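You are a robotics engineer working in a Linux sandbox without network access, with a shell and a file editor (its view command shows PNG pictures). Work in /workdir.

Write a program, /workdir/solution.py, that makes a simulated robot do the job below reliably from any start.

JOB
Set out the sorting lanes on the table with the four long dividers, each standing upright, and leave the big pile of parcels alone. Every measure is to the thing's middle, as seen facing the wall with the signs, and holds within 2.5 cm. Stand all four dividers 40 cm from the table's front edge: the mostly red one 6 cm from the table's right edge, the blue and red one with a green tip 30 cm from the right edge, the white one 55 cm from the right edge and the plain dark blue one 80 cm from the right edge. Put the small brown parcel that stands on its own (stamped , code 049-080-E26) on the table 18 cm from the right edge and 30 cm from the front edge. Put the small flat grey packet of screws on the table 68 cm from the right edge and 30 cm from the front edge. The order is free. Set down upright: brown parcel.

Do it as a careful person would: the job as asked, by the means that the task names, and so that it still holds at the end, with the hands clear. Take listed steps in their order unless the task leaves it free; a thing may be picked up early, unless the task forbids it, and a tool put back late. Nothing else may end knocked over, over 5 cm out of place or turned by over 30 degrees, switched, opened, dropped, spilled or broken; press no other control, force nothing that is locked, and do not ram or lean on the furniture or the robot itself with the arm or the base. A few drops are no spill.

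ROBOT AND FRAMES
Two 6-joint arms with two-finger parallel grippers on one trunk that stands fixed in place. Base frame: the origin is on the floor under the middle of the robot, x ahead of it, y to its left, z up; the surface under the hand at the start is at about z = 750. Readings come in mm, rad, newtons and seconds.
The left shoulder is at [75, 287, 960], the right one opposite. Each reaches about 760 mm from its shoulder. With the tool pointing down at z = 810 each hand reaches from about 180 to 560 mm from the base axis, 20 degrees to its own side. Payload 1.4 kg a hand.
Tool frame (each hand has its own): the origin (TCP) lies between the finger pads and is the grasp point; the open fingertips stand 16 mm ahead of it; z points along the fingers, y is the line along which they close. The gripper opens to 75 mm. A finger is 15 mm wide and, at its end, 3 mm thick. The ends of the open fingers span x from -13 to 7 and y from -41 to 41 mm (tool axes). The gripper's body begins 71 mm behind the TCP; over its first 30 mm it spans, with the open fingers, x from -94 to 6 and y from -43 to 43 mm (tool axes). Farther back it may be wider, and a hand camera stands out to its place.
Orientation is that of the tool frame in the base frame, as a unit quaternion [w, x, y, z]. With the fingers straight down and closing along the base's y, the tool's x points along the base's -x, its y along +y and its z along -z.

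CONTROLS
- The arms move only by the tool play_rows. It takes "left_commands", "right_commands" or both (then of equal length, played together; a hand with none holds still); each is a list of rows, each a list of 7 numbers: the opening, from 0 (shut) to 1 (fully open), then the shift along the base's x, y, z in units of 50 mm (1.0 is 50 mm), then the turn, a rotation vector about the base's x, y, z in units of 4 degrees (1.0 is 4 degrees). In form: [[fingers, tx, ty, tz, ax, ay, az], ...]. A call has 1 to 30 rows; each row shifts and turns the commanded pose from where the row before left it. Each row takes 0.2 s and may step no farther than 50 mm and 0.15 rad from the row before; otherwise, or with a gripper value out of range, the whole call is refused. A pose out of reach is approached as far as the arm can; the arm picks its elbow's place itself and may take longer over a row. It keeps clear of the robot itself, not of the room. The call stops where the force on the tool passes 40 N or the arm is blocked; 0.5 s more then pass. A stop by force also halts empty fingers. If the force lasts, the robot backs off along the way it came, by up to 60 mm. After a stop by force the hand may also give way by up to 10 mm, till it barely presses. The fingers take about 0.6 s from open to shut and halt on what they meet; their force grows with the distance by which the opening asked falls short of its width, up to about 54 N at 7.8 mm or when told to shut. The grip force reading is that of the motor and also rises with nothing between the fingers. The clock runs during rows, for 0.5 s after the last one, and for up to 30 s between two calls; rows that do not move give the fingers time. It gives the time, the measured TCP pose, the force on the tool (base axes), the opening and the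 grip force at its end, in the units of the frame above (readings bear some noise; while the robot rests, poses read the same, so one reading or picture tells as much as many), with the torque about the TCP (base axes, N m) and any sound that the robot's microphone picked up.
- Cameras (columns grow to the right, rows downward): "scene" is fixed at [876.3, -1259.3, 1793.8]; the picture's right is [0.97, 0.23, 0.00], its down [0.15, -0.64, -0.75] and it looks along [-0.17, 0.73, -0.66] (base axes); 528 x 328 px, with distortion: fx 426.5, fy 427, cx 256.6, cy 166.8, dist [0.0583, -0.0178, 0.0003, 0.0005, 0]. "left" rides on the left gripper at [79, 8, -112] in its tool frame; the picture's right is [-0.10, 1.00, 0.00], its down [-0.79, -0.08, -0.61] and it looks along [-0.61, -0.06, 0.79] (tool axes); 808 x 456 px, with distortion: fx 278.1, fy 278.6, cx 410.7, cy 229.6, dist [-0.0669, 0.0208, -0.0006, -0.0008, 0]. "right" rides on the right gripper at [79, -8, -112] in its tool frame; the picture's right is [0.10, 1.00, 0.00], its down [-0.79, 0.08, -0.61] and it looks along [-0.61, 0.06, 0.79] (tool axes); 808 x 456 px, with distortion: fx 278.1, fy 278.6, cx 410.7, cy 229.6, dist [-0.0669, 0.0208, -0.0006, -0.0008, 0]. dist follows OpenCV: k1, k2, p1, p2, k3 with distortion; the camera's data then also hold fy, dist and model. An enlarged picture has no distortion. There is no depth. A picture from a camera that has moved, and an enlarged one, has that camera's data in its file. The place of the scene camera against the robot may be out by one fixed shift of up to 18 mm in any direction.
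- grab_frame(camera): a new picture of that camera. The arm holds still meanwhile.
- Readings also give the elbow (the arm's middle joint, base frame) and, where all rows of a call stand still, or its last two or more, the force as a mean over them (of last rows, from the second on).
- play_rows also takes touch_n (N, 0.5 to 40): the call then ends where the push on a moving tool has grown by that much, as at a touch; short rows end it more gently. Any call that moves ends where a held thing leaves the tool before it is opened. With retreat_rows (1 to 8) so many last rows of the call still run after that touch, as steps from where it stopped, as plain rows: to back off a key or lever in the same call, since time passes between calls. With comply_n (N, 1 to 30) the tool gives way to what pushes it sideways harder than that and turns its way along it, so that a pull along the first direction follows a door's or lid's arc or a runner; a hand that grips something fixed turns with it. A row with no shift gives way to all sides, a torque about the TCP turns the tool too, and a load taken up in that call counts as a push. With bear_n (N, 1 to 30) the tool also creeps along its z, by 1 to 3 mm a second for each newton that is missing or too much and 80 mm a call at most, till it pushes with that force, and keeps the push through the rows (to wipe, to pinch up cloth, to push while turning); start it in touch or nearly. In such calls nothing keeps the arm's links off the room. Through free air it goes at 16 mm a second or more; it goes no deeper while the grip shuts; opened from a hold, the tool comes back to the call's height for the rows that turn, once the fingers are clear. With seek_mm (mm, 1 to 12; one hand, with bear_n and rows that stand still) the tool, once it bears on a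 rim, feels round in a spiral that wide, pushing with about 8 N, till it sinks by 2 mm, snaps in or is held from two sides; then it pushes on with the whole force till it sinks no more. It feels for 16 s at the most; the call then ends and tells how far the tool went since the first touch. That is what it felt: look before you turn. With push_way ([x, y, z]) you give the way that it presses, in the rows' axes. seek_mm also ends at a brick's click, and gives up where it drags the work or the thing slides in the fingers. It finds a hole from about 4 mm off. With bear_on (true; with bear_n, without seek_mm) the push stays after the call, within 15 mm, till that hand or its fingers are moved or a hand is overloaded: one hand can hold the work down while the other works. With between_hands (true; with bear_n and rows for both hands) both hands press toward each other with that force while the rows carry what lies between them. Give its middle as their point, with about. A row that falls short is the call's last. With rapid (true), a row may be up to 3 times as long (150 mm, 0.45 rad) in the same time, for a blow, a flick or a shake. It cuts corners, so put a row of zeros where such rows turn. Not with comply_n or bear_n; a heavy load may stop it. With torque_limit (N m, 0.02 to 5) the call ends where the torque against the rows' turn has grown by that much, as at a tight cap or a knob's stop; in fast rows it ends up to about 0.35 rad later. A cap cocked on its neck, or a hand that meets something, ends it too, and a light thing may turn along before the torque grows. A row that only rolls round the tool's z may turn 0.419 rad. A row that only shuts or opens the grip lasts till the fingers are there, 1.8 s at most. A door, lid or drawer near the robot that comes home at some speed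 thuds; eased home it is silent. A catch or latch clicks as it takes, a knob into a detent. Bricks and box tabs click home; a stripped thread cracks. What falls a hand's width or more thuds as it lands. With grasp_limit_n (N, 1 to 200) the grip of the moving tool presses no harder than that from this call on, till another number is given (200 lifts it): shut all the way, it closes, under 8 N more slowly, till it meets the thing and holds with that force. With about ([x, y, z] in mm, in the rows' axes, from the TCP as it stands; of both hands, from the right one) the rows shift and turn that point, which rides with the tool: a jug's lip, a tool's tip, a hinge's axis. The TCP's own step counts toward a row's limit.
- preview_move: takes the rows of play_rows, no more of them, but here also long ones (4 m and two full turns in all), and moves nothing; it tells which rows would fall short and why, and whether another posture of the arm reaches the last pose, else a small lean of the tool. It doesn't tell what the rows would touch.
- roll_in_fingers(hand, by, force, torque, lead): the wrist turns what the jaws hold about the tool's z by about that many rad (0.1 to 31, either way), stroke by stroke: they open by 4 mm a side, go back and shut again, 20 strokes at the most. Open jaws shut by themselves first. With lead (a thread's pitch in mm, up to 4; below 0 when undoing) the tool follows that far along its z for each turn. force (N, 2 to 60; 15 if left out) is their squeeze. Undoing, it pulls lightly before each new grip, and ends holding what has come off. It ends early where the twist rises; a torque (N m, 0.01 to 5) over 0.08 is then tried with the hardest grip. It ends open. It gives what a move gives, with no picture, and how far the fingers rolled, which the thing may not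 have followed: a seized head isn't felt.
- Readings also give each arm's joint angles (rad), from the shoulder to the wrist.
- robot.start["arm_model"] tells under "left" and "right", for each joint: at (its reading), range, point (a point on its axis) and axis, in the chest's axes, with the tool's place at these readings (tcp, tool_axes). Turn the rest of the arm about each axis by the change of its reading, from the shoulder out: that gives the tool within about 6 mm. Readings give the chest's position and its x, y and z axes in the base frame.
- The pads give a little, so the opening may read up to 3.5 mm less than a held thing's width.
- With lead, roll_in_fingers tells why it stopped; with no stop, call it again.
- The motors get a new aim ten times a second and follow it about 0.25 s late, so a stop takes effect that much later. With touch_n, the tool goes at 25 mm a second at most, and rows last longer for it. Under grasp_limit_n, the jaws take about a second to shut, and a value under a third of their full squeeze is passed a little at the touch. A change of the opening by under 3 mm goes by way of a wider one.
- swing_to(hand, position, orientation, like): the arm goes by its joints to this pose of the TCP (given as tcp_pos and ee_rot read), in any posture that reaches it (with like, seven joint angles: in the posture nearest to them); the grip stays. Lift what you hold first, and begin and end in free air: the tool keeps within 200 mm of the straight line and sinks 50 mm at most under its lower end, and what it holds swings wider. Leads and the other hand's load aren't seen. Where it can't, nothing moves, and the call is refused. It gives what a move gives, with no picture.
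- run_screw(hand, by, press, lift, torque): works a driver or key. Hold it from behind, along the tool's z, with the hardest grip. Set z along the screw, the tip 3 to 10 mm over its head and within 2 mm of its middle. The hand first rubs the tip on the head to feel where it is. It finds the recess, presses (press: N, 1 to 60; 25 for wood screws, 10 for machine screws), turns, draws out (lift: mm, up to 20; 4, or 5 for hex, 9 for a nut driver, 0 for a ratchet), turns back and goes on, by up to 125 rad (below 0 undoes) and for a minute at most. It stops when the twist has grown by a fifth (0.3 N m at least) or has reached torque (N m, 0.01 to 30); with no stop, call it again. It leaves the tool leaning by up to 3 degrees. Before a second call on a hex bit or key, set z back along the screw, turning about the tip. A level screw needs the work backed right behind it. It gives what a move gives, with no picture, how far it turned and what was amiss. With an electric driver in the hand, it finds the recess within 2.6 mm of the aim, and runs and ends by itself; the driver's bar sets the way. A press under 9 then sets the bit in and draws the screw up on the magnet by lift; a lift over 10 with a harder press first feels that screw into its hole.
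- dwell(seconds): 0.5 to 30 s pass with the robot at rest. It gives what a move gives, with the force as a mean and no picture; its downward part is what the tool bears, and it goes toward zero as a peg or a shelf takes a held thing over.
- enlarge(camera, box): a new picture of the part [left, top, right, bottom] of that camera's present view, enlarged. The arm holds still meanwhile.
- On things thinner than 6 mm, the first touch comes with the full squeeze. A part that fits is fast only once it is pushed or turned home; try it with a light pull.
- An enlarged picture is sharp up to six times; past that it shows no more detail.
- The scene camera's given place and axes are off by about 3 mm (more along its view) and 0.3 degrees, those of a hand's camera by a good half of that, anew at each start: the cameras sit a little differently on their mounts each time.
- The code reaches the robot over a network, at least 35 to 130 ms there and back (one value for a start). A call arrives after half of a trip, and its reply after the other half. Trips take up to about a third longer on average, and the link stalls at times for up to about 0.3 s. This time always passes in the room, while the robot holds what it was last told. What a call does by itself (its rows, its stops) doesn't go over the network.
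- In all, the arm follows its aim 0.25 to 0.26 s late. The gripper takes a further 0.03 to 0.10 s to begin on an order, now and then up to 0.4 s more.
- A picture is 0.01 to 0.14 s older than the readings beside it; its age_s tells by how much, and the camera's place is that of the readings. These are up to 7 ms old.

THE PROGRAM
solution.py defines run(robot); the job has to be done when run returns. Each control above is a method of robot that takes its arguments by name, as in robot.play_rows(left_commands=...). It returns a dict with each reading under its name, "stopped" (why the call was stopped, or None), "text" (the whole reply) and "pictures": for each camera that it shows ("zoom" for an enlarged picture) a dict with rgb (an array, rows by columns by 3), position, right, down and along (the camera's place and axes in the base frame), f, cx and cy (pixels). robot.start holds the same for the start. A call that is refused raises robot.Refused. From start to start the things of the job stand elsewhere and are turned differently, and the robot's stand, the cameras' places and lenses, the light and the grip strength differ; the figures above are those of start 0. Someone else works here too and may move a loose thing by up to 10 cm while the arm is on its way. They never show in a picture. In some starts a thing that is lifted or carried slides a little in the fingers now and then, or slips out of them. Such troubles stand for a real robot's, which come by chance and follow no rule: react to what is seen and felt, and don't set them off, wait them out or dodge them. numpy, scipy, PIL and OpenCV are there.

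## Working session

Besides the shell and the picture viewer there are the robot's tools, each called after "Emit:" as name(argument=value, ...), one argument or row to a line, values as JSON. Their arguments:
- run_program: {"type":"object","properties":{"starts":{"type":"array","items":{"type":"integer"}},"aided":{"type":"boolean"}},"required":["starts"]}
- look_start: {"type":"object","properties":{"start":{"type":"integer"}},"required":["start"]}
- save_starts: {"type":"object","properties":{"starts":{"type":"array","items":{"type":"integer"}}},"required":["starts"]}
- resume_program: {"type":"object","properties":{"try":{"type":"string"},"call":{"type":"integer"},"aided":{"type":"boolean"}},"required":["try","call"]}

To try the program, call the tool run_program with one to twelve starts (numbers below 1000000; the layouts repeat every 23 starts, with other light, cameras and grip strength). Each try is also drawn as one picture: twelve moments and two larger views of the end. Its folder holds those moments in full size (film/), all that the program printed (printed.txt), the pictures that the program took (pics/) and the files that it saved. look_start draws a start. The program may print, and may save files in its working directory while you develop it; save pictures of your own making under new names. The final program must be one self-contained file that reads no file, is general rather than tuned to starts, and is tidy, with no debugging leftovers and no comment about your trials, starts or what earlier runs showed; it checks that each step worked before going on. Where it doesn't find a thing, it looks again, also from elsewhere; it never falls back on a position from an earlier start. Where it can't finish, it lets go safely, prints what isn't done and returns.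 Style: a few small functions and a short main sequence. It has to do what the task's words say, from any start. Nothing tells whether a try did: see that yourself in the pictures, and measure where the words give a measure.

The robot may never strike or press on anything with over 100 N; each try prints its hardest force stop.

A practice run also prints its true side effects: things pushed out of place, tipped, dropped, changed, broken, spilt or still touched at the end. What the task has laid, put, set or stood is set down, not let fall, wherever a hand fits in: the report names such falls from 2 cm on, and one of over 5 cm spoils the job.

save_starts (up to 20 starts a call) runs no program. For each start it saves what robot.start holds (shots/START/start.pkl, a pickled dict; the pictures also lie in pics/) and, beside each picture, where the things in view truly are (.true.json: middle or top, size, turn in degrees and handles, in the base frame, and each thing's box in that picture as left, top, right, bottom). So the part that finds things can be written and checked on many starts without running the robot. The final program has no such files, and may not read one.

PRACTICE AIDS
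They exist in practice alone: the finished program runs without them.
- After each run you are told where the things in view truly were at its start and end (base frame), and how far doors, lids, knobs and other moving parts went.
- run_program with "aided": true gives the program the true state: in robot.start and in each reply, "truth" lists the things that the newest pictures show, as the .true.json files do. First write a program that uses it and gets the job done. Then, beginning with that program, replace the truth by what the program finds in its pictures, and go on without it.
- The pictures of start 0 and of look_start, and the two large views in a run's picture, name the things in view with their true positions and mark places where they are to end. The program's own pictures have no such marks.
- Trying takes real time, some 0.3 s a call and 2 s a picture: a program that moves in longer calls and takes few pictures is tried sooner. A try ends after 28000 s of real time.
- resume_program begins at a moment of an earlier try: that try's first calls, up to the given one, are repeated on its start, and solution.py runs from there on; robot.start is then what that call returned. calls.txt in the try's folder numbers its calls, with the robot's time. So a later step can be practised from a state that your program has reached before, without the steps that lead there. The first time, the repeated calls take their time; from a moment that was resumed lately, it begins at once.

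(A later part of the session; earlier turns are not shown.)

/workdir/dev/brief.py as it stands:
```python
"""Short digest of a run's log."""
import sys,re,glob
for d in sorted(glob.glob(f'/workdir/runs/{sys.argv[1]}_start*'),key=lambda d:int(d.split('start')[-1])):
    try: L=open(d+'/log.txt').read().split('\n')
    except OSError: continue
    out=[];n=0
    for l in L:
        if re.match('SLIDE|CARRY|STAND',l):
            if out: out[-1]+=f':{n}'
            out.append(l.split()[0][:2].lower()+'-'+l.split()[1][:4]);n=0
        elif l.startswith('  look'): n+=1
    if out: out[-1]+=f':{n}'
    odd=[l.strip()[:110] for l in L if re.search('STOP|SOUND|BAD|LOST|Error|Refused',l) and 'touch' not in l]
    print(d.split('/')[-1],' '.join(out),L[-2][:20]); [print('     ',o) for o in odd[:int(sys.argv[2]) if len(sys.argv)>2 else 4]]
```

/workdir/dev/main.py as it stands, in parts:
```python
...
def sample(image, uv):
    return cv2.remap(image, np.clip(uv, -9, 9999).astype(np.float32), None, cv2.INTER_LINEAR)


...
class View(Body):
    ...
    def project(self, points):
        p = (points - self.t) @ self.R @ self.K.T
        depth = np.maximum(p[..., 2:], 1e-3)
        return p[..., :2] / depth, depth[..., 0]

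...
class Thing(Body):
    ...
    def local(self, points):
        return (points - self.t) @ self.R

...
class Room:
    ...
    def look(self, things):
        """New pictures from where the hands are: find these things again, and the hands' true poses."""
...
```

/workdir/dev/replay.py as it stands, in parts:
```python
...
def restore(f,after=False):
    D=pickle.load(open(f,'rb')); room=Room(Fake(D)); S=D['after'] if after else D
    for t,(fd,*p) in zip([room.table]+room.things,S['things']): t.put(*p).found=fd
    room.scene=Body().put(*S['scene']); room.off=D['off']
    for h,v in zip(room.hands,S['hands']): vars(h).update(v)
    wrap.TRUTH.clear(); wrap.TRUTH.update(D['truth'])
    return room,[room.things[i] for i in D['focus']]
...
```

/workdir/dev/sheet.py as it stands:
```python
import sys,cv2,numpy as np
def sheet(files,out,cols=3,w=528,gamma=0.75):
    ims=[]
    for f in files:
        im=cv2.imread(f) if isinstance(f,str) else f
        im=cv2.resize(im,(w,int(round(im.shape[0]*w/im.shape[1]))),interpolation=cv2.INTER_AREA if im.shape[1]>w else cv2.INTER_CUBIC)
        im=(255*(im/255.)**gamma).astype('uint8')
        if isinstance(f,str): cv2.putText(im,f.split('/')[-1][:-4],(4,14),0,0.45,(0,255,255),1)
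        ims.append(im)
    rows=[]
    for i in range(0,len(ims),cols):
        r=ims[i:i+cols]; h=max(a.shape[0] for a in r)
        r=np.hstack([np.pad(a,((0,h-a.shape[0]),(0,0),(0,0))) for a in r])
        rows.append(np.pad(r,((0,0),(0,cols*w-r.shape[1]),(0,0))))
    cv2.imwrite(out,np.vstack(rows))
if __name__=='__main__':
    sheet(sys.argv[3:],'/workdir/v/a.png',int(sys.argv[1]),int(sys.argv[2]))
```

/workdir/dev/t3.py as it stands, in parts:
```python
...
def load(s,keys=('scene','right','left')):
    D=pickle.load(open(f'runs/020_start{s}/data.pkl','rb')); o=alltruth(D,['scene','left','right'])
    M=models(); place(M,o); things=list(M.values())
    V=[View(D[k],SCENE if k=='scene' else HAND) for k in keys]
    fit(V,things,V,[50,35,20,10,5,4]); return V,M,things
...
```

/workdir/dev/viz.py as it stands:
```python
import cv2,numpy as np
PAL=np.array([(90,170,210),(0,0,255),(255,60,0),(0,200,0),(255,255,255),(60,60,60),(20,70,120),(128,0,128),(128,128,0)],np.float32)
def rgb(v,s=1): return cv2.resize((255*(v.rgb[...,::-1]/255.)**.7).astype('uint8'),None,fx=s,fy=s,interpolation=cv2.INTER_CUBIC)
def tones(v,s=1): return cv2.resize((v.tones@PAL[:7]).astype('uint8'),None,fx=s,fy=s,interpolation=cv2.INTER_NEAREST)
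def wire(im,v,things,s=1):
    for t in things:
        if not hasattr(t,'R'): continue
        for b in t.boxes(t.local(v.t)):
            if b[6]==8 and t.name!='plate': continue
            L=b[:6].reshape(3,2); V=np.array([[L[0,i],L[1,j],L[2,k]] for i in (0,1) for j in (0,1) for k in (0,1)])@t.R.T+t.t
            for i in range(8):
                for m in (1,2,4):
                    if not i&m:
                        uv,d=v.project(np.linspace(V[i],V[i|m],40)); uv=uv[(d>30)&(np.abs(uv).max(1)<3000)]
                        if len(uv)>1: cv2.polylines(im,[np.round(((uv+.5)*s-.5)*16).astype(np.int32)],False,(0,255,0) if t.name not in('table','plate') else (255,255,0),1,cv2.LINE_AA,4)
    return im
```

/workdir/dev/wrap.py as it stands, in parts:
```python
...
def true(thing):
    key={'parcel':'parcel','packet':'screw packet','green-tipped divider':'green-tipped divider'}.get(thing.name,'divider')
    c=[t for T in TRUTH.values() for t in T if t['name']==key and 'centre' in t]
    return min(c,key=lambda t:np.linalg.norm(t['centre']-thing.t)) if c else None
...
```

Emit:
run_program(
  starts=[1,2,3,5,6,7,8,9,10,11],
  aided=true,
)

```text
start 1: the program ran to its end; ended at 316 s after 297 calls; force stops 0; side effects: none; picture: runs/028_start1/film.png
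truly, at the start (base frame, mm): divider middle [633.0, -294.0, 786.0], turned -90.0 degrees; sorting table top [795.0, 0.0, 750.0], turned -90.0 degrees; parcel middle [350.0, -210.0, 790.0], turned 0.0 degrees; green-tipped divider middle [571.0, -106.0, 786.0], turned -90.0 degrees; divider middle [566.0, 197.0, 786.0], turned -90.0 degrees; screw packet middle [415.0, 309.0, 758.0], turned 90.0 degrees; divider middle [705.0, 475.0, 786.0], turned -90.0 degrees
truly, at the end (base frame, mm): divider middle [571.0, -448.0, 786.0], turned -90.0 degrees; parcel middle [472.0, -330.0, 790.0], turned 0.0 degrees; green-tipped divider middle [568.0, -207.0, 786.0], turned -91.0 degrees; divider middle [568.0, 40.0, 786.0], turned -90.0 degrees; screw packet middle [478.0, 171.0, 758.0], turned -180.0 degrees; divider middle [568.0, 297.0, 786.0], turned -91.0 degrees

start 2: the program ran to its end; ended at 258 s after 258 calls; force stops 0; side effects: none; picture: runs/028_start2/film.png
truly, at the start (base frame, mm): divider middle [625.0, -279.0, 786.0], turned -90.0 degrees; sorting table top [745.0, 0.0, 750.0], turned -90.0 degrees; parcel middle [300.0, -210.0, 790.0], turned 0.0 degrees; green-tipped divider middle [534.0, -4.0, 786.0], turned -90.0 degrees; divider middle [537.0, 72.0, 786.0], turned -90.0 degrees; screw packet middle [385.0, 236.0, 758.0], turned 82.0 degrees; divider middle [566.0, 392.0, 786.0], turned -90.0 degrees
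truly, at the end (base frame, mm): divider middle [534.0, -444.0, 786.0], turned -91.0 degrees; parcel middle [427.0, -329.0, 790.0], turned -2.0 degrees; green-tipped divider middle [532.0, -200.0, 786.0], turned -91.0 degrees; divider middle [533.0, 41.0, 786.0], turned -91.0 degrees; screw packet middle [417.0, 178.0, 758.0], turned 0.0 degrees; divider middle [530.0, 288.0, 786.0], turned -90.0 degrees

start 3: the program ran to its end; ended at 295 s after 288 calls; force stops 0; side effects: none; picture: runs/028_start3/film.png
truly, at the start (base frame, mm): divider middle [565.0, -365.0, 786.0], turned -90.0 degrees; sorting table top [845.0, -50.0, 750.0], turned -90.0 degrees; parcel middle [400.0, -260.0, 790.0], turned 0.0 degrees; green-tipped divider middle [558.0, -73.0, 786.0], turned -90.0 degrees; divider middle [748.0, 130.0, 786.0], turned -90.0 degrees; screw packet middle [346.0, 273.0, 758.0], turned -74.0 degrees; divider middle [615.0, 362.0, 786.0], turned -90.0 degrees
truly, at the end (base frame, mm): divider middle [618.0, -498.0, 786.0], turned -90.0 degrees; sorting table top [845.0, -50.0, 750.0], turned -90.0 degrees; parcel middle [524.0, -384.0, 790.0], turned -2.0 degrees; green-tipped divider middle [620.0, -259.0, 786.0], turned -90.0 degrees; divider middle [622.0, -7.0, 786.0], turned -89.0 degrees; screw packet middle [518.0, 118.0, 758.0], turned 0.0 degrees; divider middle [617.0, 239.0, 786.0], turned -90.0 degrees

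start 5: the program ran to its end; ended at 361 s after 366 calls; force stops 0; side effects: none; picture: runs/028_start5/film.png
truly, at the start (base frame, mm): divider middle [685.0, -302.0, 786.0], turned -90.0 degrees; parcel middle [400.0, -160.0, 790.0], turned 0.0 degrees; green-tipped divider middle [659.0, -5.0, 786.0], turned -90.0 degrees; divider middle [614.0, 253.0, 786.0], turned -90.0 degrees; screw packet middle [398.0, 381.0, 758.0], turned 54.0 degrees; divider middle [533.0, 529.0, 786.0], turned -90.0 degrees
truly, at the end (base frame, mm): divider middle [617.0, -399.0, 786.0], turned -90.0 degrees; sorting table top [845.0, 50.0, 750.0], turned -90.0 degrees; parcel middle [519.0, -273.0, 790.0], turned -1.0 degrees; green-tipped divider middle [621.0, -164.0, 786.0], turned -89.0 degrees; divider middle [621.0, 87.0, 786.0], turned -91.0 degrees; screw packet middle [530.0, 217.0, 758.0], turned 2.0 degrees; divider middle [621.0, 340.0, 786.0], turned -90.0 degrees

start 6: the program ran to its end; ended at 319 s after 306 calls; force stops 0; side effects: none; picture: runs/028_start6/film.png
truly, at the start (base frame, mm): divider middle [642.0, -386.0, 786.0], turned -90.0 degrees; sorting table top [745.0, 0.0, 750.0], turned -90.0 degrees; parcel middle [300.0, -210.0, 790.0], turned 0.0 degrees; green-tipped divider middle [646.0, -50.0, 786.0], turned -90.0 degrees; divider middle [537.0, 126.0, 786.0], turned -90.0 degrees; screw packet middle [419.0, 282.0, 758.0], turned 37.0 degrees; divider middle [639.0, 399.0, 786.0], turned -90.0 degrees
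truly, at the end (base frame, mm): divider middle [529.0, -453.0, 786.0], turned -90.0 degrees; sorting table top [745.0, 0.0, 750.0], turned -90.0 degrees; parcel middle [422.0, -333.0, 790.0], turned 1.0 degrees; green-tipped divider middle [532.0, -215.0, 786.0], turned -90.0 degrees; divider middle [535.0, 37.0, 786.0], turned -90.0 degrees; screw packet middle [424.0, 177.0, 758.0], turned 0.0 degrees; divider middle [535.0, 292.0, 786.0], turned -90.0 degrees

start 7: the program ran to its end; ended at 302 s after 287 calls; force stops 0; side effects: none; picture: runs/028_start7/film.png
truly, at the start (base frame, mm): divider middle [684.0, -315.0, 786.0], turned -90.0 degrees; sorting table top [845.0, 50.0, 750.0], turned -90.0 degrees; parcel middle [400.0, -160.0, 790.0], turned 0.0 degrees; green-tipped divider middle [656.0, -59.0, 786.0], turned -90.0 degrees; divider middle [714.0, 115.0, 786.0], turned -90.0 degrees; screw packet middle [364.0, 285.0, 758.0], turned -122.0 degrees; divider middle [685.0, 401.0, 786.0], turned -90.0 degrees
truly, at the end (base frame, mm): divider middle [613.0, -403.0, 786.0], turned -89.0 degrees; sorting table top [845.0, 50.0, 750.0], turned -90.0 degrees; parcel middle [518.0, -274.0, 790.0], turned -1.0 degrees; green-tipped divider middle [615.0, -160.0, 786.0], turned -91.0 degrees; divider middle [618.0, 86.0, 786.0], turned -90.0 degrees; screw packet middle [526.0, 227.0, 758.0], turned 179.0 degrees; divider middle [615.0, 340.0, 786.0], turned -90.0 degrees

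start 8: the program ran to its end; ended at 267 s after 260 calls; force stops 0; side effects: none; picture: runs/028_start8/film.png
truly, at the start (base frame, mm): divider middle [607.0, -332.0, 786.0], turned -90.0 degrees; sorting table top [795.0, 50.0, 750.0], turned -90.0 degrees; parcel middle [350.0, -160.0, 790.0], turned 0.0 degrees; green-tipped divider middle [674.0, -58.0, 786.0], turned -90.0 degrees; divider middle [659.0, 169.0, 786.0], turned -90.0 degrees; screw packet middle [383.0, 305.0, 758.0], turned -122.0 degrees; divider middle [631.0, 525.0, 786.0], turned -90.0 degrees
truly, at the end (base frame, mm): divider middle [575.0, -400.0, 786.0], turned -90.0 degrees; sorting table top [795.0, 50.0, 750.0], turned -90.0 degrees; parcel middle [473.0, -277.0, 790.0], turned -1.0 degrees; green-tipped divider middle [574.0, -160.0, 786.0], turned -90.0 degrees; divider middle [569.0, 88.0, 786.0], turned -89.0 degrees; screw packet middle [472.0, 227.0, 758.0], turned 179.0 degrees; divider middle [570.0, 336.0, 786.0], turned -89.0 degrees

start 9: the program ran to its end; ended at 420 s after 403 calls; force stops 0; side effects: none; picture: runs/028_start9/film.png
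truly, at the start (base frame, mm): divider middle [715.0, -259.0, 786.0], turned -90.0 degrees; sorting table top [845.0, 50.0, 750.0], turned -90.0 degrees; parcel middle [400.0, -160.0, 790.0], turned 0.0 degrees; green-tipped divider middle [649.0, -80.0, 786.0], turned -90.0 degrees; divider middle [569.0, 114.0, 786.0], turned -90.0 degrees; screw packet middle [343.0, 306.0, 758.0], turned 154.0 degrees; divider middle [514.0, 454.0, 786.0], turned -90.0 degrees
truly, at the end (base frame, mm): divider middle [621.0, -406.0, 786.0], turned -89.0 degrees; sorting table top [845.0, 50.0, 750.0], turned -90.0 degrees; parcel middle [526.0, -274.0, 790.0], turned 1.0 degrees; green-tipped divider middle [623.0, -164.0, 786.0], turned -92.0 degrees; divider middle [620.0, 84.0, 786.0], turned -90.0 degrees; screw packet middle [518.0, 222.0, 758.0], turned -180.0 degrees; divider middle [618.0, 337.0, 786.0], turned -90.0 degrees

start 10: the program ran to its end; ended at 295 s after 287 calls; force stops 0; side effects: none; picture: runs/028_start10/film.png
truly, at the start (base frame, mm): divider middle [546.0, -288.0, 786.0], turned -90.0 degrees; sorting table top [795.0, 50.0, 750.0], turned -90.0 degrees; parcel middle [350.0, -160.0, 790.0], turned 0.0 degrees; green-tipped divider middle [636.0, -50.0, 786.0], turned -90.0 degrees; divider middle [593.0, 217.0, 786.0], turned -90.0 degrees; screw packet middle [339.0, 397.0, 758.0], turned -51.0 degrees; divider middle [460.0, 485.0, 786.0], turned -90.0 degrees
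truly, at the end (base frame, mm): divider middle [570.0, -399.0, 786.0], turned -90.0 degrees; parcel middle [471.0, -273.0, 790.0], turned 0.0 degrees; green-tipped divider middle [572.0, -162.0, 786.0], turned -91.0 degrees; divider middle [568.0, 95.0, 786.0], turned -90.0 degrees; screw packet middle [474.0, 227.0, 758.0], turned 1.0 degrees; divider middle [568.0, 345.0, 786.0], turned -90.0 degrees

start 11: the program ran to its end; ended at 344 s after 320 calls; force stops 0; side effects: none; picture: runs/028_start11/film.png
truly, at the start (base frame, mm): divider middle [613.0, -383.0, 786.0], turned -90.0 degrees; sorting table top [745.0, 50.0, 750.0], turned -90.0 degrees; parcel middle [300.0, -160.0, 790.0], turned 0.0 degrees; green-tipped divider middle [601.0, -65.0, 786.0], turned -90.0 degrees; divider middle [650.0, 213.0, 786.0], turned -90.0 degrees; screw packet middle [451.0, 308.0, 758.0], turned 26.0 degrees; divider middle [471.0, 508.0, 786.0], turned -90.0 degrees
truly, at the end (base frame, mm): divider middle [531.0, -400.0, 786.0], turned -90.0 degrees; sorting table top [745.0, 50.0, 750.0], turned -90.0 degrees; parcel middle [423.0, -277.0, 790.0], turned -1.0 degrees; green-tipped divider middle [531.0, -158.0, 786.0], turned -90.0 degrees; divider middle [528.0, 83.0, 786.0], turned -89.0 degrees; screw packet middle [424.0, 224.0, 758.0], turned -1.0 degrees; divider middle [528.0, 504.0, 786.0], turned -93.0 degrees
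Not done: the blue divider is not at its place.
```

```bash
cd /workdir && python3 dev/brief.py 028; ls runs/028_start11; sed -n '/SLIDE blue/,$p' runs/028_start11/log.txt | grep -v "move \|jaws" | cut -c1-150 | head -30
```

```text
028_start1 sl-red:6 sl-red:4 ca-parc:3 sl-gree:5 sl-whit:6 ca-pack:3 sl-blue:7 done 663s
      STOP 234 stopped in row 5 (left hand): the force on the tool changed by as much as was asked; the commanded po
028_start2 sl-red:6 ca-parc:6 sl-gree:6 sl-whit:4 ca-pack:3 sl-blue:5 done 573s
      STOP 203 stopped in row 4 (left hand): the force on the tool changed by as much as was asked; the commanded po
028_start3 sl-red:5 ca-parc:3 sl-gree:9 sl-whit:9 ca-pack:3 sl-blue:5 done 656s
      STOP 159 stopped in row 2 (left hand): the force on the tool changed by as much as was asked; the commanded po
      STOP 179 stopped in row 1 (left hand): the force on the tool changed by as much as was asked; the commanded po
      STOP 231 stopped in row 5 (left hand): the force on the tool changed by as much as was asked; the commanded po
      STOP 236 stopped in row 1 (left hand): the force on the tool changed by as much as was asked; the commanded po
028_start5 sl-red:5 ca-parc:3 sl-gree:6 sl-whit:6 ca-pack:4 sl-blue:10 ca-pack:3 ca-pack:3 done 768s
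      STOP 209 stopped in row 5 (left hand): the force on the tool changed by as much as was asked; the commanded po
      STOP 215 stopped in row 3 (left hand): the force on the tool changed by as much as was asked; the commanded po
      BAD blue  [522. 525. 786.] 1.0 sh0.78 e[-1. -7.  0.] ey1.0 tilt0
      STOP 314 stopped in row 5 (left hand): the force on the tool changed by as much as was asked; the commanded po
028_start6 sl-red:5 ca-parc:6 sl-gree:8 sl-whit:5 ca-pack:3 sl-blue:5 sl-blue:4 done 713s
      STOP 89 stopped in row 3 (right hand): the force on the tool changed by as much as was asked; the commanded po
      STOP 217 stopped in row 5 (left hand): the force on the tool changed by as much as was asked; the commanded po
      STOP 222 stopped in row 3 (left hand): the force on the tool changed by as much as was asked; the commanded po
028_start7 sl-red:6 ca-parc:3 sl-gree:9 sl-whit:9 ca-pack:3 sl-blue:5 done 655s
      STOP 164 stopped in row 7 (left hand): the force on the tool changed by as much as was asked; the commanded po
      STOP 230 stopped in row 5 (left hand): the force on the tool changed by as much as was asked; the commanded po
028_start8 sl-red:5 ca-parc:3 sl-gree:7 sl-whit:6 ca-pack:3 sl-blue:6 done 591s
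      STOP 98 stopped in row 2 (right hand): the force on the tool changed by as much as was asked; the commanded po
      STOP 200 stopped in row 4 (left hand): the force on the tool changed by as much as was asked; the commanded po
028_start9 sl-red:6 ca-parc:3 sl-gree:15 sl-whit:5 ca-pack:5 sl-blue:3 sl-blue:3 sl-blue:3 sl-blue:6 done 880s
      STOP 253 stopped in row 4 (left hand): the force on the tool changed by as much as was asked; the commanded po
028_start10 sl-red:5 ca-parc:3 sl-gree:13 sl-whit:5 ca-pack:3 sl-blue:8 done 678s
      STOP 216 stopped in row 5 (left hand): the force on the tool changed by as much as was asked; the commanded po
028_start11 sl-red:5 ca-parc:3 sl-gree:5 sl-whit:6 ca-pack:3 sl-blue:4 sl-blue:3 sl-blue:3 sl-blue:3 done 701s
      look#40 red d [ 532. -404.  786.] 0.8 sh0.35 LOST e[ 1. -0. -4.] ey0.8 tilt1 | r [ 404.  -402.7  790.7] y3.2 w
      STOP 183 stopped in row 5 (left hand): the force on the tool changed by as much as was asked; the commanded po
calls.txt
film
film.png
log.txt
looks
pics
printed.txt
solution.py
SLIDE blue divider left goal [531. 337. 786.]
  look#204 blue  [470. 503. 786.] -0.2 sh0.77 e[-1. -1.  0.] ey-0.2 tilt0 | l [348.4 504.9 894.3] y0.2 w36.0 sh [ 0. -3.  0.]
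  look#209 blue  [470. 503. 786.] -0.1 sh0.77 e[-1. -1.  0.] ey-0.1 tilt0 | l [351.6 502.  850.2] y-0.6 w36.0 sh [ 1. -3.  0.]
  look#218 blue  [470. 504. 786.] 0.0 sh0.74 e[-0. -1.  0.] ey0.0 tilt0 | l [353.1 502.2 791.7] y-0.3 w36.0 sh [ 5. -4. -1.]
  look#225 blue  [528. 501. 786.] -3.1 sh0.71 e[ 0. -1.  0.] ey-0.1 tilt0 | l [412.9 507.8 790.6] y-6.3 w6.0 sh [ 7. -4. -1.]
look#234 gre[ 0. -2.] red[ 1. -1.] blu[   4. -165.] whi[5. 7.] par[-2. -3.] pac[-5. -4.]
SLIDE blue divider left goal [531. 337. 786.]
  look#241 blue  [528. 501. 786.] -3.2 sh0.77 e[ 0. -1.  0.] ey-0.2 tilt0 | l [408.5 508.9 895.7] y-3.0 w36.0 sh [ 0. -3.  1.]
  look#245 blue  [528. 501. 786.] -3.2 sh0.77 e[ 0. -1.  0.] ey-0.2 tilt0 | l [407.1 507.7 853.9] y-3.2 w36.0 sh [ 0. -3.  0.]
  look#250 blue  [528. 501. 786.] -3.1 sh0.72 e[ 0. -1.  0.] ey-0.1 tilt0 | l [410.7 507.2 789.7] y-3.5 w36.0 sh [ 4. -5. -1.]
look#261 gre[ 0. -2.] red[ 2. -1.] blu[   4. -164.] whi[5. 7.] par[-2. -3.] pac[-5. -4.]
SLIDE blue divider left goal [531. 337. 786.]
  look#267 blue  [527. 500. 786.] -3.1 sh0.77 e[-0. -1.  0.] ey-0.1 tilt0 | l [408.5 505.1 893.7] y-3.1 w36.0 sh [ 0. -4.  0.]
  look#272 blue  [527. 500. 786.] -3.1 sh0.76 e[ 0. -1.  0.] ey-0.1 tilt0 | l [408.3 506.6 850.3] y-3.4 w36.0 sh [ 1. -5.  0.]
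  look#281 blue  [528. 501. 786.] -3.1 sh0.69 e[ 0. -1.  0.] ey-0.1 tilt0 | l [410.  508.  790.2] y-3.0 w36.0 sh [ 5. -4. -1.]
look#292 gre[ 0. -2.] red[ 1. -1.] blu[   4. -165.] whi[5. 7.] par[-2. -3.] pac[-5. -4.]
SLIDE blue divider left goal [531. 337. 786.]
  look#299 blue  [527. 501. 786.] -3.2 sh0.76 e[-0. -1.  0.] ey-0.2 tilt0 | l [407.3 510.4 895.9] y-2.9 w36.0 sh [-1. -3.  1.]
  look#303 blue  [527. 501. 786.] -3.2 sh0.76 e[-0. -1.  0.] ey-0.2 tilt0 | l [407.6 507.2 852.4] y-3.4 w36.0 sh [-0. -4.  0.]
  look#309 blue  [527. 501. 786.] -3.2 sh0.71 e[-0. -1.  0.] ey-0.2 tilt0 | l [411.3 506.7 790. ] y-3.7 w36.0 sh [ 3. -5. -1.]
look#320 gre[ 0. -2.] red[ 1. -1.] blu[   4. -163.] whi[5. 7.] par[-2. -3.] pac[-5. -4.]
done 701s
```

```bash
cd /workdir && sed -n '/SLIDE green/,/SLIDE white/p' runs/028_start9/log.txt | grep -v "move \|jaws" | cut -c1-140 | sed 's/sh \[.*//' | tail -15;  sed -n '/SLIDE green/,/SLIDE white/p' runs/028_start10/log.txt | grep -v "move \|jaws" | sed 's/sh \[.*//' | tail -12; sed -n '/CARRY packet/,$p' runs/028_start5/log.txt | sed 's/sh \[.*//;s/stopped in row/r/' | cut -c1-130 | grep -v jaws | head -50
```

```text
  look#108 green [645. -75. 786.] 0.5 sh0.76 e[1. 0. 0.] ey0.5 tilt0 | r [524.2 -76.9 792. ] y0.5 w36.0 
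  look#119 green [ 626. -138.  786.] 3.3 sh0.76 e[ 2. -1. -1.] ey0.3 tilt0 | r [ 495.6 -144.6  781.5] y-3.2 w7.0 
  look#124 green [ 620. -157.  786.] 3.2 sh0.60 e[ 4. -6. -9.] ey2.2 tilt2 | r [ 489.9 -158.7  792.9] y-4.7 w7.0 
  look#129 green [ 615. -164.  786.] 1.7 sh0.56 e[  3. -11.  -9.] ey2.7 tilt2 | r [ 485.7 -155.6  792.6] y-6.3 w7.0 
  look#134 green [ 613. -149.  786.] -1.2 sh0.78 e[ 1. -0.  0.] ey0.8 tilt0 | r [ 483.6 -146.   792.6] y0.3 w7.0 
  look#139 green [ 616. -131.  786.] 9.1 sh0.76 e[ 1. -0.  0.] ey0.1 tilt0 | r [ 488.7 -153.1  793.1] y8.5 w7.3 
  look#144 green [ 618. -168.  786.] -5.0 sh0.78 e[ 2. -0.  0.] ey-0.0 tilt0 | r [ 488.1 -157.   795.6] y-5.8 w6.3 
  look#149 green [ 620. -166.  786.] -4.5 sh0.85 e[ 2. -1.  0.] ey0.5 tilt0 | r [ 488.3 -156.7  794.7] y1.7 w7.0 
  look#154 green [ 620. -166.  786.] -4.4 sh0.89 e[ 2. -1.  0.] ey0.6 tilt0 | r [ 489.2 -157.4  794.8] y5.1 w8.0 
  look#159 green [ 619. -159.  786.] -1.6 sh0.87 e[ 1. -1.  0.] ey0.4 tilt0 | r [ 487.2 -157.4  794.9] y6.6 w7.7 
  look#164 green [ 619. -159.  786.] -1.6 sh0.88 e[1. 0. 0.] ey0.4 tilt0 | r [ 487.3 -157.9  794.4] y6.6 w7.7 
  look#169 green [ 619. -160.  786.] -1.4 sh0.87 e[ 1. -1.  0.] ey0.6 tilt0 | r [ 486.5 -159.1  794.3] y6.9 w7.7 
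  look#174 green [ 619. -160.  786.] -1.3 sh0.87 e[ 1. -1.  0.] ey0.7 tilt0 | r [ 486.2 -159.   794.3] y6.8 w7.7 
look#183 gre[-2.  4.] red[0. 6.] blu[ 105. -116.] whi[ 50. -25.] par[-2. -6.] pac[174. -87.]
SLIDE white divider left goal [613.  94. 786.]
  look#106 green [ 595. -106.  786.] -0.3 sh0.89 e[-0.  0.  0.] ey-0.3 tilt0 | r [ 470.7 -106.9  781.6] y-3.5 w5.9 
  look#111 green [ 571. -166.  786.] 1.9 sh0.60 e[  4. -11.  -8.] ey1.9 tilt2 | r [ 444.3 -157.9  791.8] y-2.9 w5.9 
  look#116 green [ 566. -149.  786.] -0.7 sh0.86 e[-0.  0.  0.] ey0.3 tilt0 | r [ 441.7 -148.8  794.5] y0.2 w5.9 
  look#121 green [ 568. -155.  786.] -1.9 sh0.84 e[-0. -0.  0.] ey0.1 tilt1 | r [ 445.2 -153.5  797.1] y-4.9 w5.9 
  look#126 green [ 570. -156.  786.] -1.4 sh0.89 e[-0.  1.  0.] ey-0.4 tilt0 | r [ 446.2 -155.   795. ] y4.9 w6.7 
  look#131 green [ 571. -156.  786.] -1.3 sh0.89 e[-0.  0.  0.] ey-0.3 tilt0 | r [ 446.8 -155.8  794.2] y4.7 w6.7 
  look#136 green [ 570. -158.  786.] -0.9 sh0.89 e[-1. -0.  0.] ey0.1 tilt0 | r [ 445.3 -159.   793. ] y4.3 w6.7 
  look#141 green [ 570. -159.  786.] -0.9 sh0.89 e[-1.  1.  0.] ey0.1 tilt0 | r [ 444.7 -159.1  792.2] y4.5 w7.0 
  look#146 green [ 570. -159.  786.] -0.9 sh0.90 e[-1.  1.  0.] ey0.1 tilt0 | r [ 446.  -159.3  791.8] y4.5 w6.7 
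  look#151 green [ 568. -160.  786.] -0.6 sh0.89 e[-1.  0.  0.] ey0.4 tilt0 | r [ 443.4 -161.3  791.5] y4.4 w6.7 
look#160 gre[-1.  2.] red[ 2. -2.] blu[ 110. -144.] whi[ -24. -126.] par[ 1. -7.] pac[ 130. -176.]
SLIDE white divider left goal [566.  92. 786.]
CARRY packet left goal [508. 222. 758.]
  look#190 packe [388. 382. 758.] 53.5 sh0.85 e[ 0. -2. -0.] ey-0.5 tilt0 | l [385.3 369.3 895.4] y53.6 w75.0 
  look#195 packe [387. 380. 758.] 53.8 sh0.87 e[-1. -5. -0.] ey-0.2 tilt0 | l [385.6 377.9 874.6] y54.0 w75.0 
  look#199 packe [387. 380. 758.] 53.8 sh0.89 e[-1. -4. -0.] ey-0.2 tilt0 | l [389.7 380.4 790.4] y54.3 w75.0 
    move [387. 380. 770.] err [4.6 0.9 8.5] {'pace': 10, 'touch_n': 12} F [-1. -0.  1.]
    move [387. 380. 770.] err [ 0.8 -0.2  0.6] {'pace': 10, 'touch_n': 12} F [-0.  1.  2.]
  look#208 packe [387. 381. 758.] 54.0 sh0.88 e[-1. -4. -0.] ey-0.0 tilt0 | l [387.9 380.3 771.2] y54.1 w75.0 
      STOP 209 r 5 (left hand): the force on the tool changed by as much as was asked; the commanded pose now lies on the row's li
    move [388. 380. 755.] err [-2.5 -0.3 15.8] {'pace': 4, 'touch_n': 8} F [-1. -1.  1.]
      STOP 215 r 3 (left hand): the force on the tool changed by as much as was asked; the commanded pose now lies on the row's li
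    move [507. 224. 768.] err [-0.9  0.7  4.2] {'pace': 8, 'touch_n': 8} F [ 5. -1.  2.]
look#224 gre[-3.  1.] red[-1. -4.] blu[  86. -183.] whi[-3. -0.] par[-0. -9.] pac[ 2. -9.]
   BAD blue  [522. 525. 786.] 1.0 sh0.78 e[-1. -7.  0.] ey1.0 tilt0
SLIDE blue divider left goal [608. 343. 786.]
  look#230 blue  [523. 532. 786.] 0.5 sh0.64 e[-0. -1. -0.] ey0.5 tilt0 | l [406.2 511.6 885.6] y0.1 w36.0 
  look#236 blue  [521. 531. 786.] -0.0 sh0.81 e[-2. -2. -0.] ey-0.0 tilt0 | l [405.8 526.8 867.7] y0.6 w36.0 
  look#241 blue  [521. 530. 786.] 0.0 sh0.80 e[-2. -3. -0.] ey0.0 tilt0 | l [403.4 526.2 849.3] y-0.5 w36.0 
    move [401. 530. 792.] err [2.2 3.1 9.5] {'pace': 10, 'touch_n': 12} F [-0.  1.  2.]
    move [401. 530. 792.] err [-1.1 -0.  -2.8] {'pace': 10, 'touch_n': 12} F [-4. -3.  1.]
  look#250 blue  [520. 528. 786.] 0.0 sh0.70 e[-3. -4. -0.] ey0.0 tilt0 | l [401.3 529.2 789.7] y0.3 w36.0 
  look#257 blue  [547. 470. 786.] -0.2 sh0.80 e[-1. -4. -0.] ey-0.2 tilt1 | l [427.8 470.8 785.7] y-3.6 w6.0 
  look#262 blue  [571. 410. 786.] -0.3 sh0.79 e[-1. -1. -2.] ey-0.3 tilt1 | l [451.4 412.1 788.3] y-3.8 w6.0 
  look#267 blue  [608. 363. 786.] -1.7 sh0.64 e[-0. 10. -8.] ey-1.7 tilt2 | l [485.3 353.1 801.8] y-3.4 w6.2 
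  look#272 blue  [611. 336. 786.] 1.0 sh0.72 e[-1.  2. -3.] ey-1.0 tilt1 | l [488.2 337.  799.1] y-2.1 w6.0 
  look#277 blue  [611. 335. 786.] 1.3 sh0.44 e[-0. -2.  0.] ey0.3 tilt0 | l [486.5 337.9 795. ] y0.6 w6.0 
  look#282 blue  [610. 342. 786.] 0.2 sh0.46 e[-1. -2.  0.] ey0.2 tilt0 | l [483.9 348.1 790.7] y0.4 w6.0 
look#291 gre[-3.  1.] red[-0. -4.] blu[-3. -0.] whi[-3.  0.] par[ 0. -9.] pac[  3. -15.]
CARRY packet left goal [508. 222. 758.]
  look#297 packe [506. 237. 758.] -0.0 sh0.83 e[-1. -1. -0.] ey-0.0 tilt0 | l [500.8 232.4 894.4] y0.3 w75.0 
  look#304 packe [505. 236. 758.] 0.7 sh0.86 e[-2. -1. -0.] ey0.7 tilt0 | l [505.3 238.5 786.6] y0.0 w75.0 
    move [505. 236. 770.] err [ 3.9  0.2 10.8] {'pace': 10, 'touch_n': 12} F [-1.  0.  1.]
    move [505. 236. 770.] err [-1.3  0.6 -0.7] {'pace': 10, 'touch_n': 12} F [-4.  1.  2.]
  look#313 packe [505. 236. 758.] 0.5 sh0.86 e[-2. -1. -0.] ey0.5 tilt0 | l [504.4 237.2 770.6] y0.7 w75.0 
      STOP 314 r 5 (left hand): the force on the tool changed by as much as was asked; the commanded pose now lies on the row's li
    move [504. 237. 755.] err [-0.5 -0.1 13.7] {'pace': 4, 'touch_n': 8} F [ 6. -1.  0.]
    move [507. 223. 765.] err [ 6.5 -1.4 13.1] {'pace': 8, 'touch_n': 8} F [-0. -0.  2.]
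look#328 gre[-3.  2.] red[-0. -4.] blu[-2. -0.] whi[-3.  1.] par[ 1. -9.] pac[-11.  -1.]
CARRY packet left goal [508. 222. 758.]
  look#334 packe [520. 223. 758.] -1.3 sh0.81 e[-2. -1. -0.] ey-0.3 tilt0 | l [517.5 222.  895.9] y-1.1 w75.0 
  look#339 packe [519. 223. 758.] -0.7 sh0.86 e[-3. -1. -0.] ey0.3 tilt0 | l [519.7 221.4 787.6] y-1.2 w75.0 
    move [519. 223. 770.] err [ 3.6 -0.3 11.4] {'pace': 10, 'touch_n': 12} F [ 3. -1.  1.]
    move [519. 223. 770.] err [3.6 0.1 5.2] {'pace': 10, 'touch_n': 12} F [-9.  1.  2.]
    move [519. 223. 770.] err [-0.2  1.  -0.7] {'pace': 10, 'touch_n': 12} F [-2.  0.  1.]
  look#349 packe [519. 223. 758.] -0.8 sh0.86 e[-3. -1. -0.] ey0.2 tilt0 | l [519.3 223.4 769.7] y-0.7 w75.0 
    move [519. 223. 754.] err [-0.3 -0.7 12.8] {'pace': 4, 'touch_n': 8} F [-4.  1.  6.]
    move [509. 222. 764.] err [ 7.8 -0.1 13.9] {'pace': 8, 'touch_n': 8} F [ 1. -0.  1.]
look#366 gre[-3.  2.] red[-0. -4.] blu[-2. -0.] whi[-3.  1.] par[ 1. -9.] pac[-9.  2.]
done 768s
```

```bash
cd /workdir && python3 - <<'E'
import json,glob
for s in (4,12,19,21):
    seen={}
    for f in glob.glob(f'shots/{s}/pics/*.true.json'):
        d=json.load(open(f)); d=d if isinstance(d,list) else d.get('things',d)
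        for t in d: seen[(t['name'],tuple(t.get('centre',t.get('top',()))))]={k:v for k,v in t.items() if k not in('name','centre','top','box','size')}
    print(s); [print('  ',k,v) for k,v in sorted(seen.items(),key=lambda kv:kv[0][1][1])]
E
python3 dev/sheet.py 2 800 shots/4/pics/000_scene.png shots/12/pics/000_scene.png shots/19/pics/000_scene.png shots/21/pics/000_scene.png
```

```text
4
   ('divider', (686.0, -418.0, 786.0)) {'yaw': -90.0, 'tilt': 0, 'foot_top_z': [750.0, 822.0]}
   ('parcel', (350.0, -260.0, 790.0)) {'yaw': 0.0, 'tilt': 0, 'foot_top_z': [750.0, 830.0]}
   ('green-tipped divider', (628.0, -70.0, 786.0)) {'yaw': -90.0, 'tilt': 0, 'foot_top_z': [750.0, 822.0]}
   ('sorting table', (795.0, -50.0, 750.0)) {'yaw': -90.0}
   ('divider', (652.0, 84.0, 786.0)) {'yaw': -90.0, 'tilt': 0, 'foot_top_z': [750.0, 822.0]}
   ('divider', (291.0, 164.0, 801.0)) {'yaw': -90.0, 'tilt': 77, 'foot_top_z': [700.0, 901.0]}
   ('screw packet', (432.0, 194.0, 758.0)) {'yaw': 75.0, 'tilt': 0, 'foot_top_z': [750.0, 766.0]}
12
   ('divider', (433.0, -239.0, 759.0)) {'yaw': 0.0, 'tilt': 90, 'foot_top_z': [727.0, 792.0]}
   ('parcel', (400.0, -159.0, 790.0)) {'yaw': -1.0, 'tilt': 0, 'foot_top_z': [750.0, 830.0]}
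   ('green-tipped divider', (545.0, -11.0, 786.0)) {'yaw': -90.0, 'tilt': 0, 'foot_top_z': [750.0, 822.0]}
   ('sorting table', (845.0, 50.0, 750.0)) {'yaw': -90.0}
   ('divider', (554.0, 211.0, 786.0)) {'yaw': -90.0, 'tilt': 0, 'foot_top_z': [750.0, 822.0]}
   ('screw packet', (493.0, 342.0, 758.0)) {'yaw': -27.0, 'tilt': 0, 'foot_top_z': [750.0, 766.0]}
   ('divider', (701.0, 506.0, 786.0)) {'yaw': -90.0, 'tilt': 0, 'foot_top_z': [750.0, 822.0]}
19
   ('divider', (656.0, -307.0, 786.0)) {'yaw': -92.0, 'tilt': 0, 'foot_top_z': [750.0, 822.0]}
   ('parcel', (350.0, -210.0, 790.0)) {'yaw': 0.0, 'tilt': 0, 'foot_top_z': [750.0, 830.0]}
   ('sorting table', (795.0, 0.0, 750.0)) {'yaw': -90.0}
   ('green-tipped divider', (595.0, 7.0, 786.0)) {'yaw': -90.0, 'tilt': 0, 'foot_top_z': [750.0, 822.0]}
   ('divider', (443.0, 117.0, 761.0)) {'yaw': -180.0, 'tilt': 90, 'foot_top_z': [729.0, 792.0]}
   ('screw packet', (385.0, 269.0, 758.0)) {'yaw': -69.0, 'tilt': 0, 'foot_top_z': [750.0, 766.0]}
   ('divider', (606.0, 422.0, 786.0)) {'yaw': -90.0, 'tilt': 0, 'foot_top_z': [750.0, 822.0]}
21
   ('divider', (695.0, -366.0, 786.0)) {'yaw': -90.0, 'tilt': 0, 'foot_top_z': [750.0, 822.0]}
   ('parcel', (350.0, -210.0, 790.0)) {'yaw': 0.0, 'tilt': 0, 'foot_top_z': [750.0, 830.0]}
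   ('green-tipped divider', (541.0, -38.0, 786.0)) {'yaw': -90.0, 'tilt': 0, 'foot_top_z': [750.0, 822.0]}
   ('sorting table', (795.0, 0.0, 750.0)) {'yaw': -90.0}
   ('divider', (598.0, 191.0, 771.0)) {'yaw': -63.0, 'tilt': 90, 'foot_top_z': [750.0, 792.0]}
   ('screw packet', (528.0, 289.0, 758.0)) {'yaw': -171.0, 'tilt': 0, 'foot_top_z': [750.0, 766.0]}
   ('divider', (476.0, 484.0, 786.0)) {'yaw': -90.0, 'tilt': 0, 'foot_top_z': [750.0, 822.0]}
```

View /workdir/v/a.png

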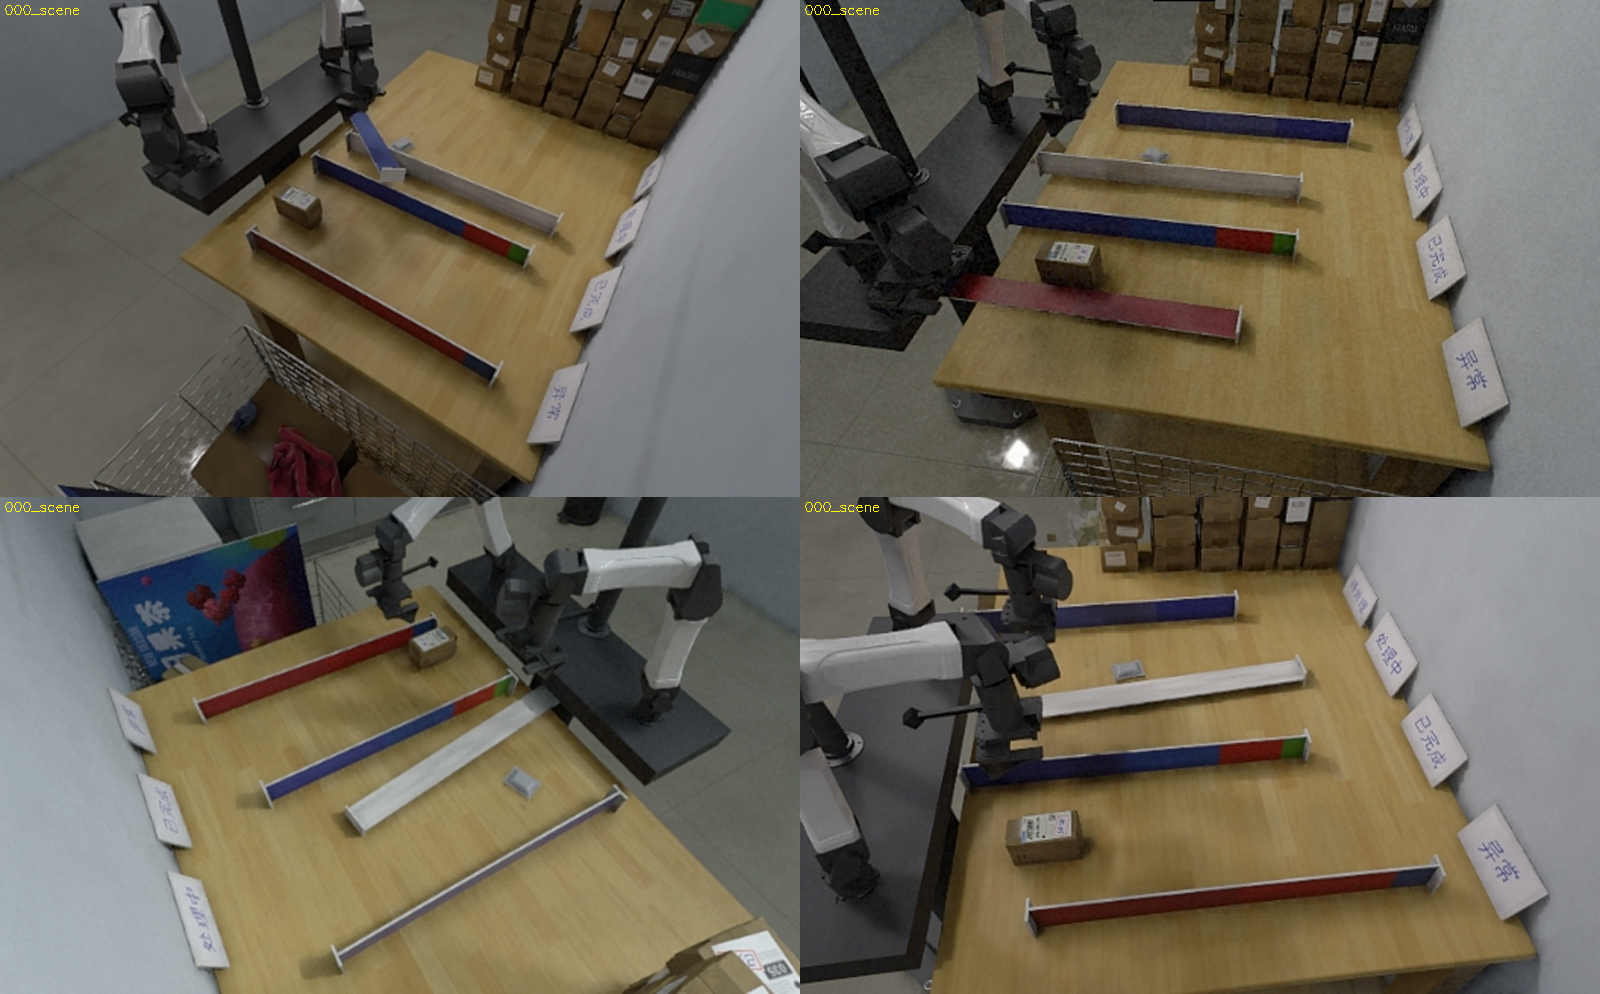

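```bash
cd /workdir && cat > dev/t10.py <<'E'
import sys,pickle,glob; sys.path.insert(0,'/workdir/dev')
from replay import *
def rect(v,t,side,s=2):
    X,Z=np.meshgrid(np.arange(-380,380,1/s)*-side,np.arange(45,-45,-1/s))
    P=np.dstack([X,np.full(X.shape,2.5*side),Z])@t.R.T+t.t
    return sample(v.rgb,v.project(P)[0])[...,::-1]
if __name__=='__main__':
    ims=[]
    for f in sys.argv[2:]:
        room,_=restore(f); V=[]; f0=main.fit
        def fit(views,*a): V[:]=views; return f0(views,*a)
        main.fit=fit; room.look([]); main.fit=f0
        t=room.things[int(sys.argv[1])]
        for v in V:
            e=t.local(v.t)
            if abs(e[1])/np.linalg.norm(e)>.3:
                im=rect(v,t,np.sign(e[1])); m=np.median(im[30:150,200:1300],(0,1))
                ims.append(np.clip((im/m-1)*350+128,0,255).astype('uint8'))
    cv2.imwrite('v/a.png',np.vstack(ims))
E
L() { ls runs/028_start$1/looks/*.pkl | sed -n $2p; }; python3 dev/t10.py 3 $(L 1 7) $(L 3 6) $(L 8 6) $(L 7 7)
```

```text
(no output)
```

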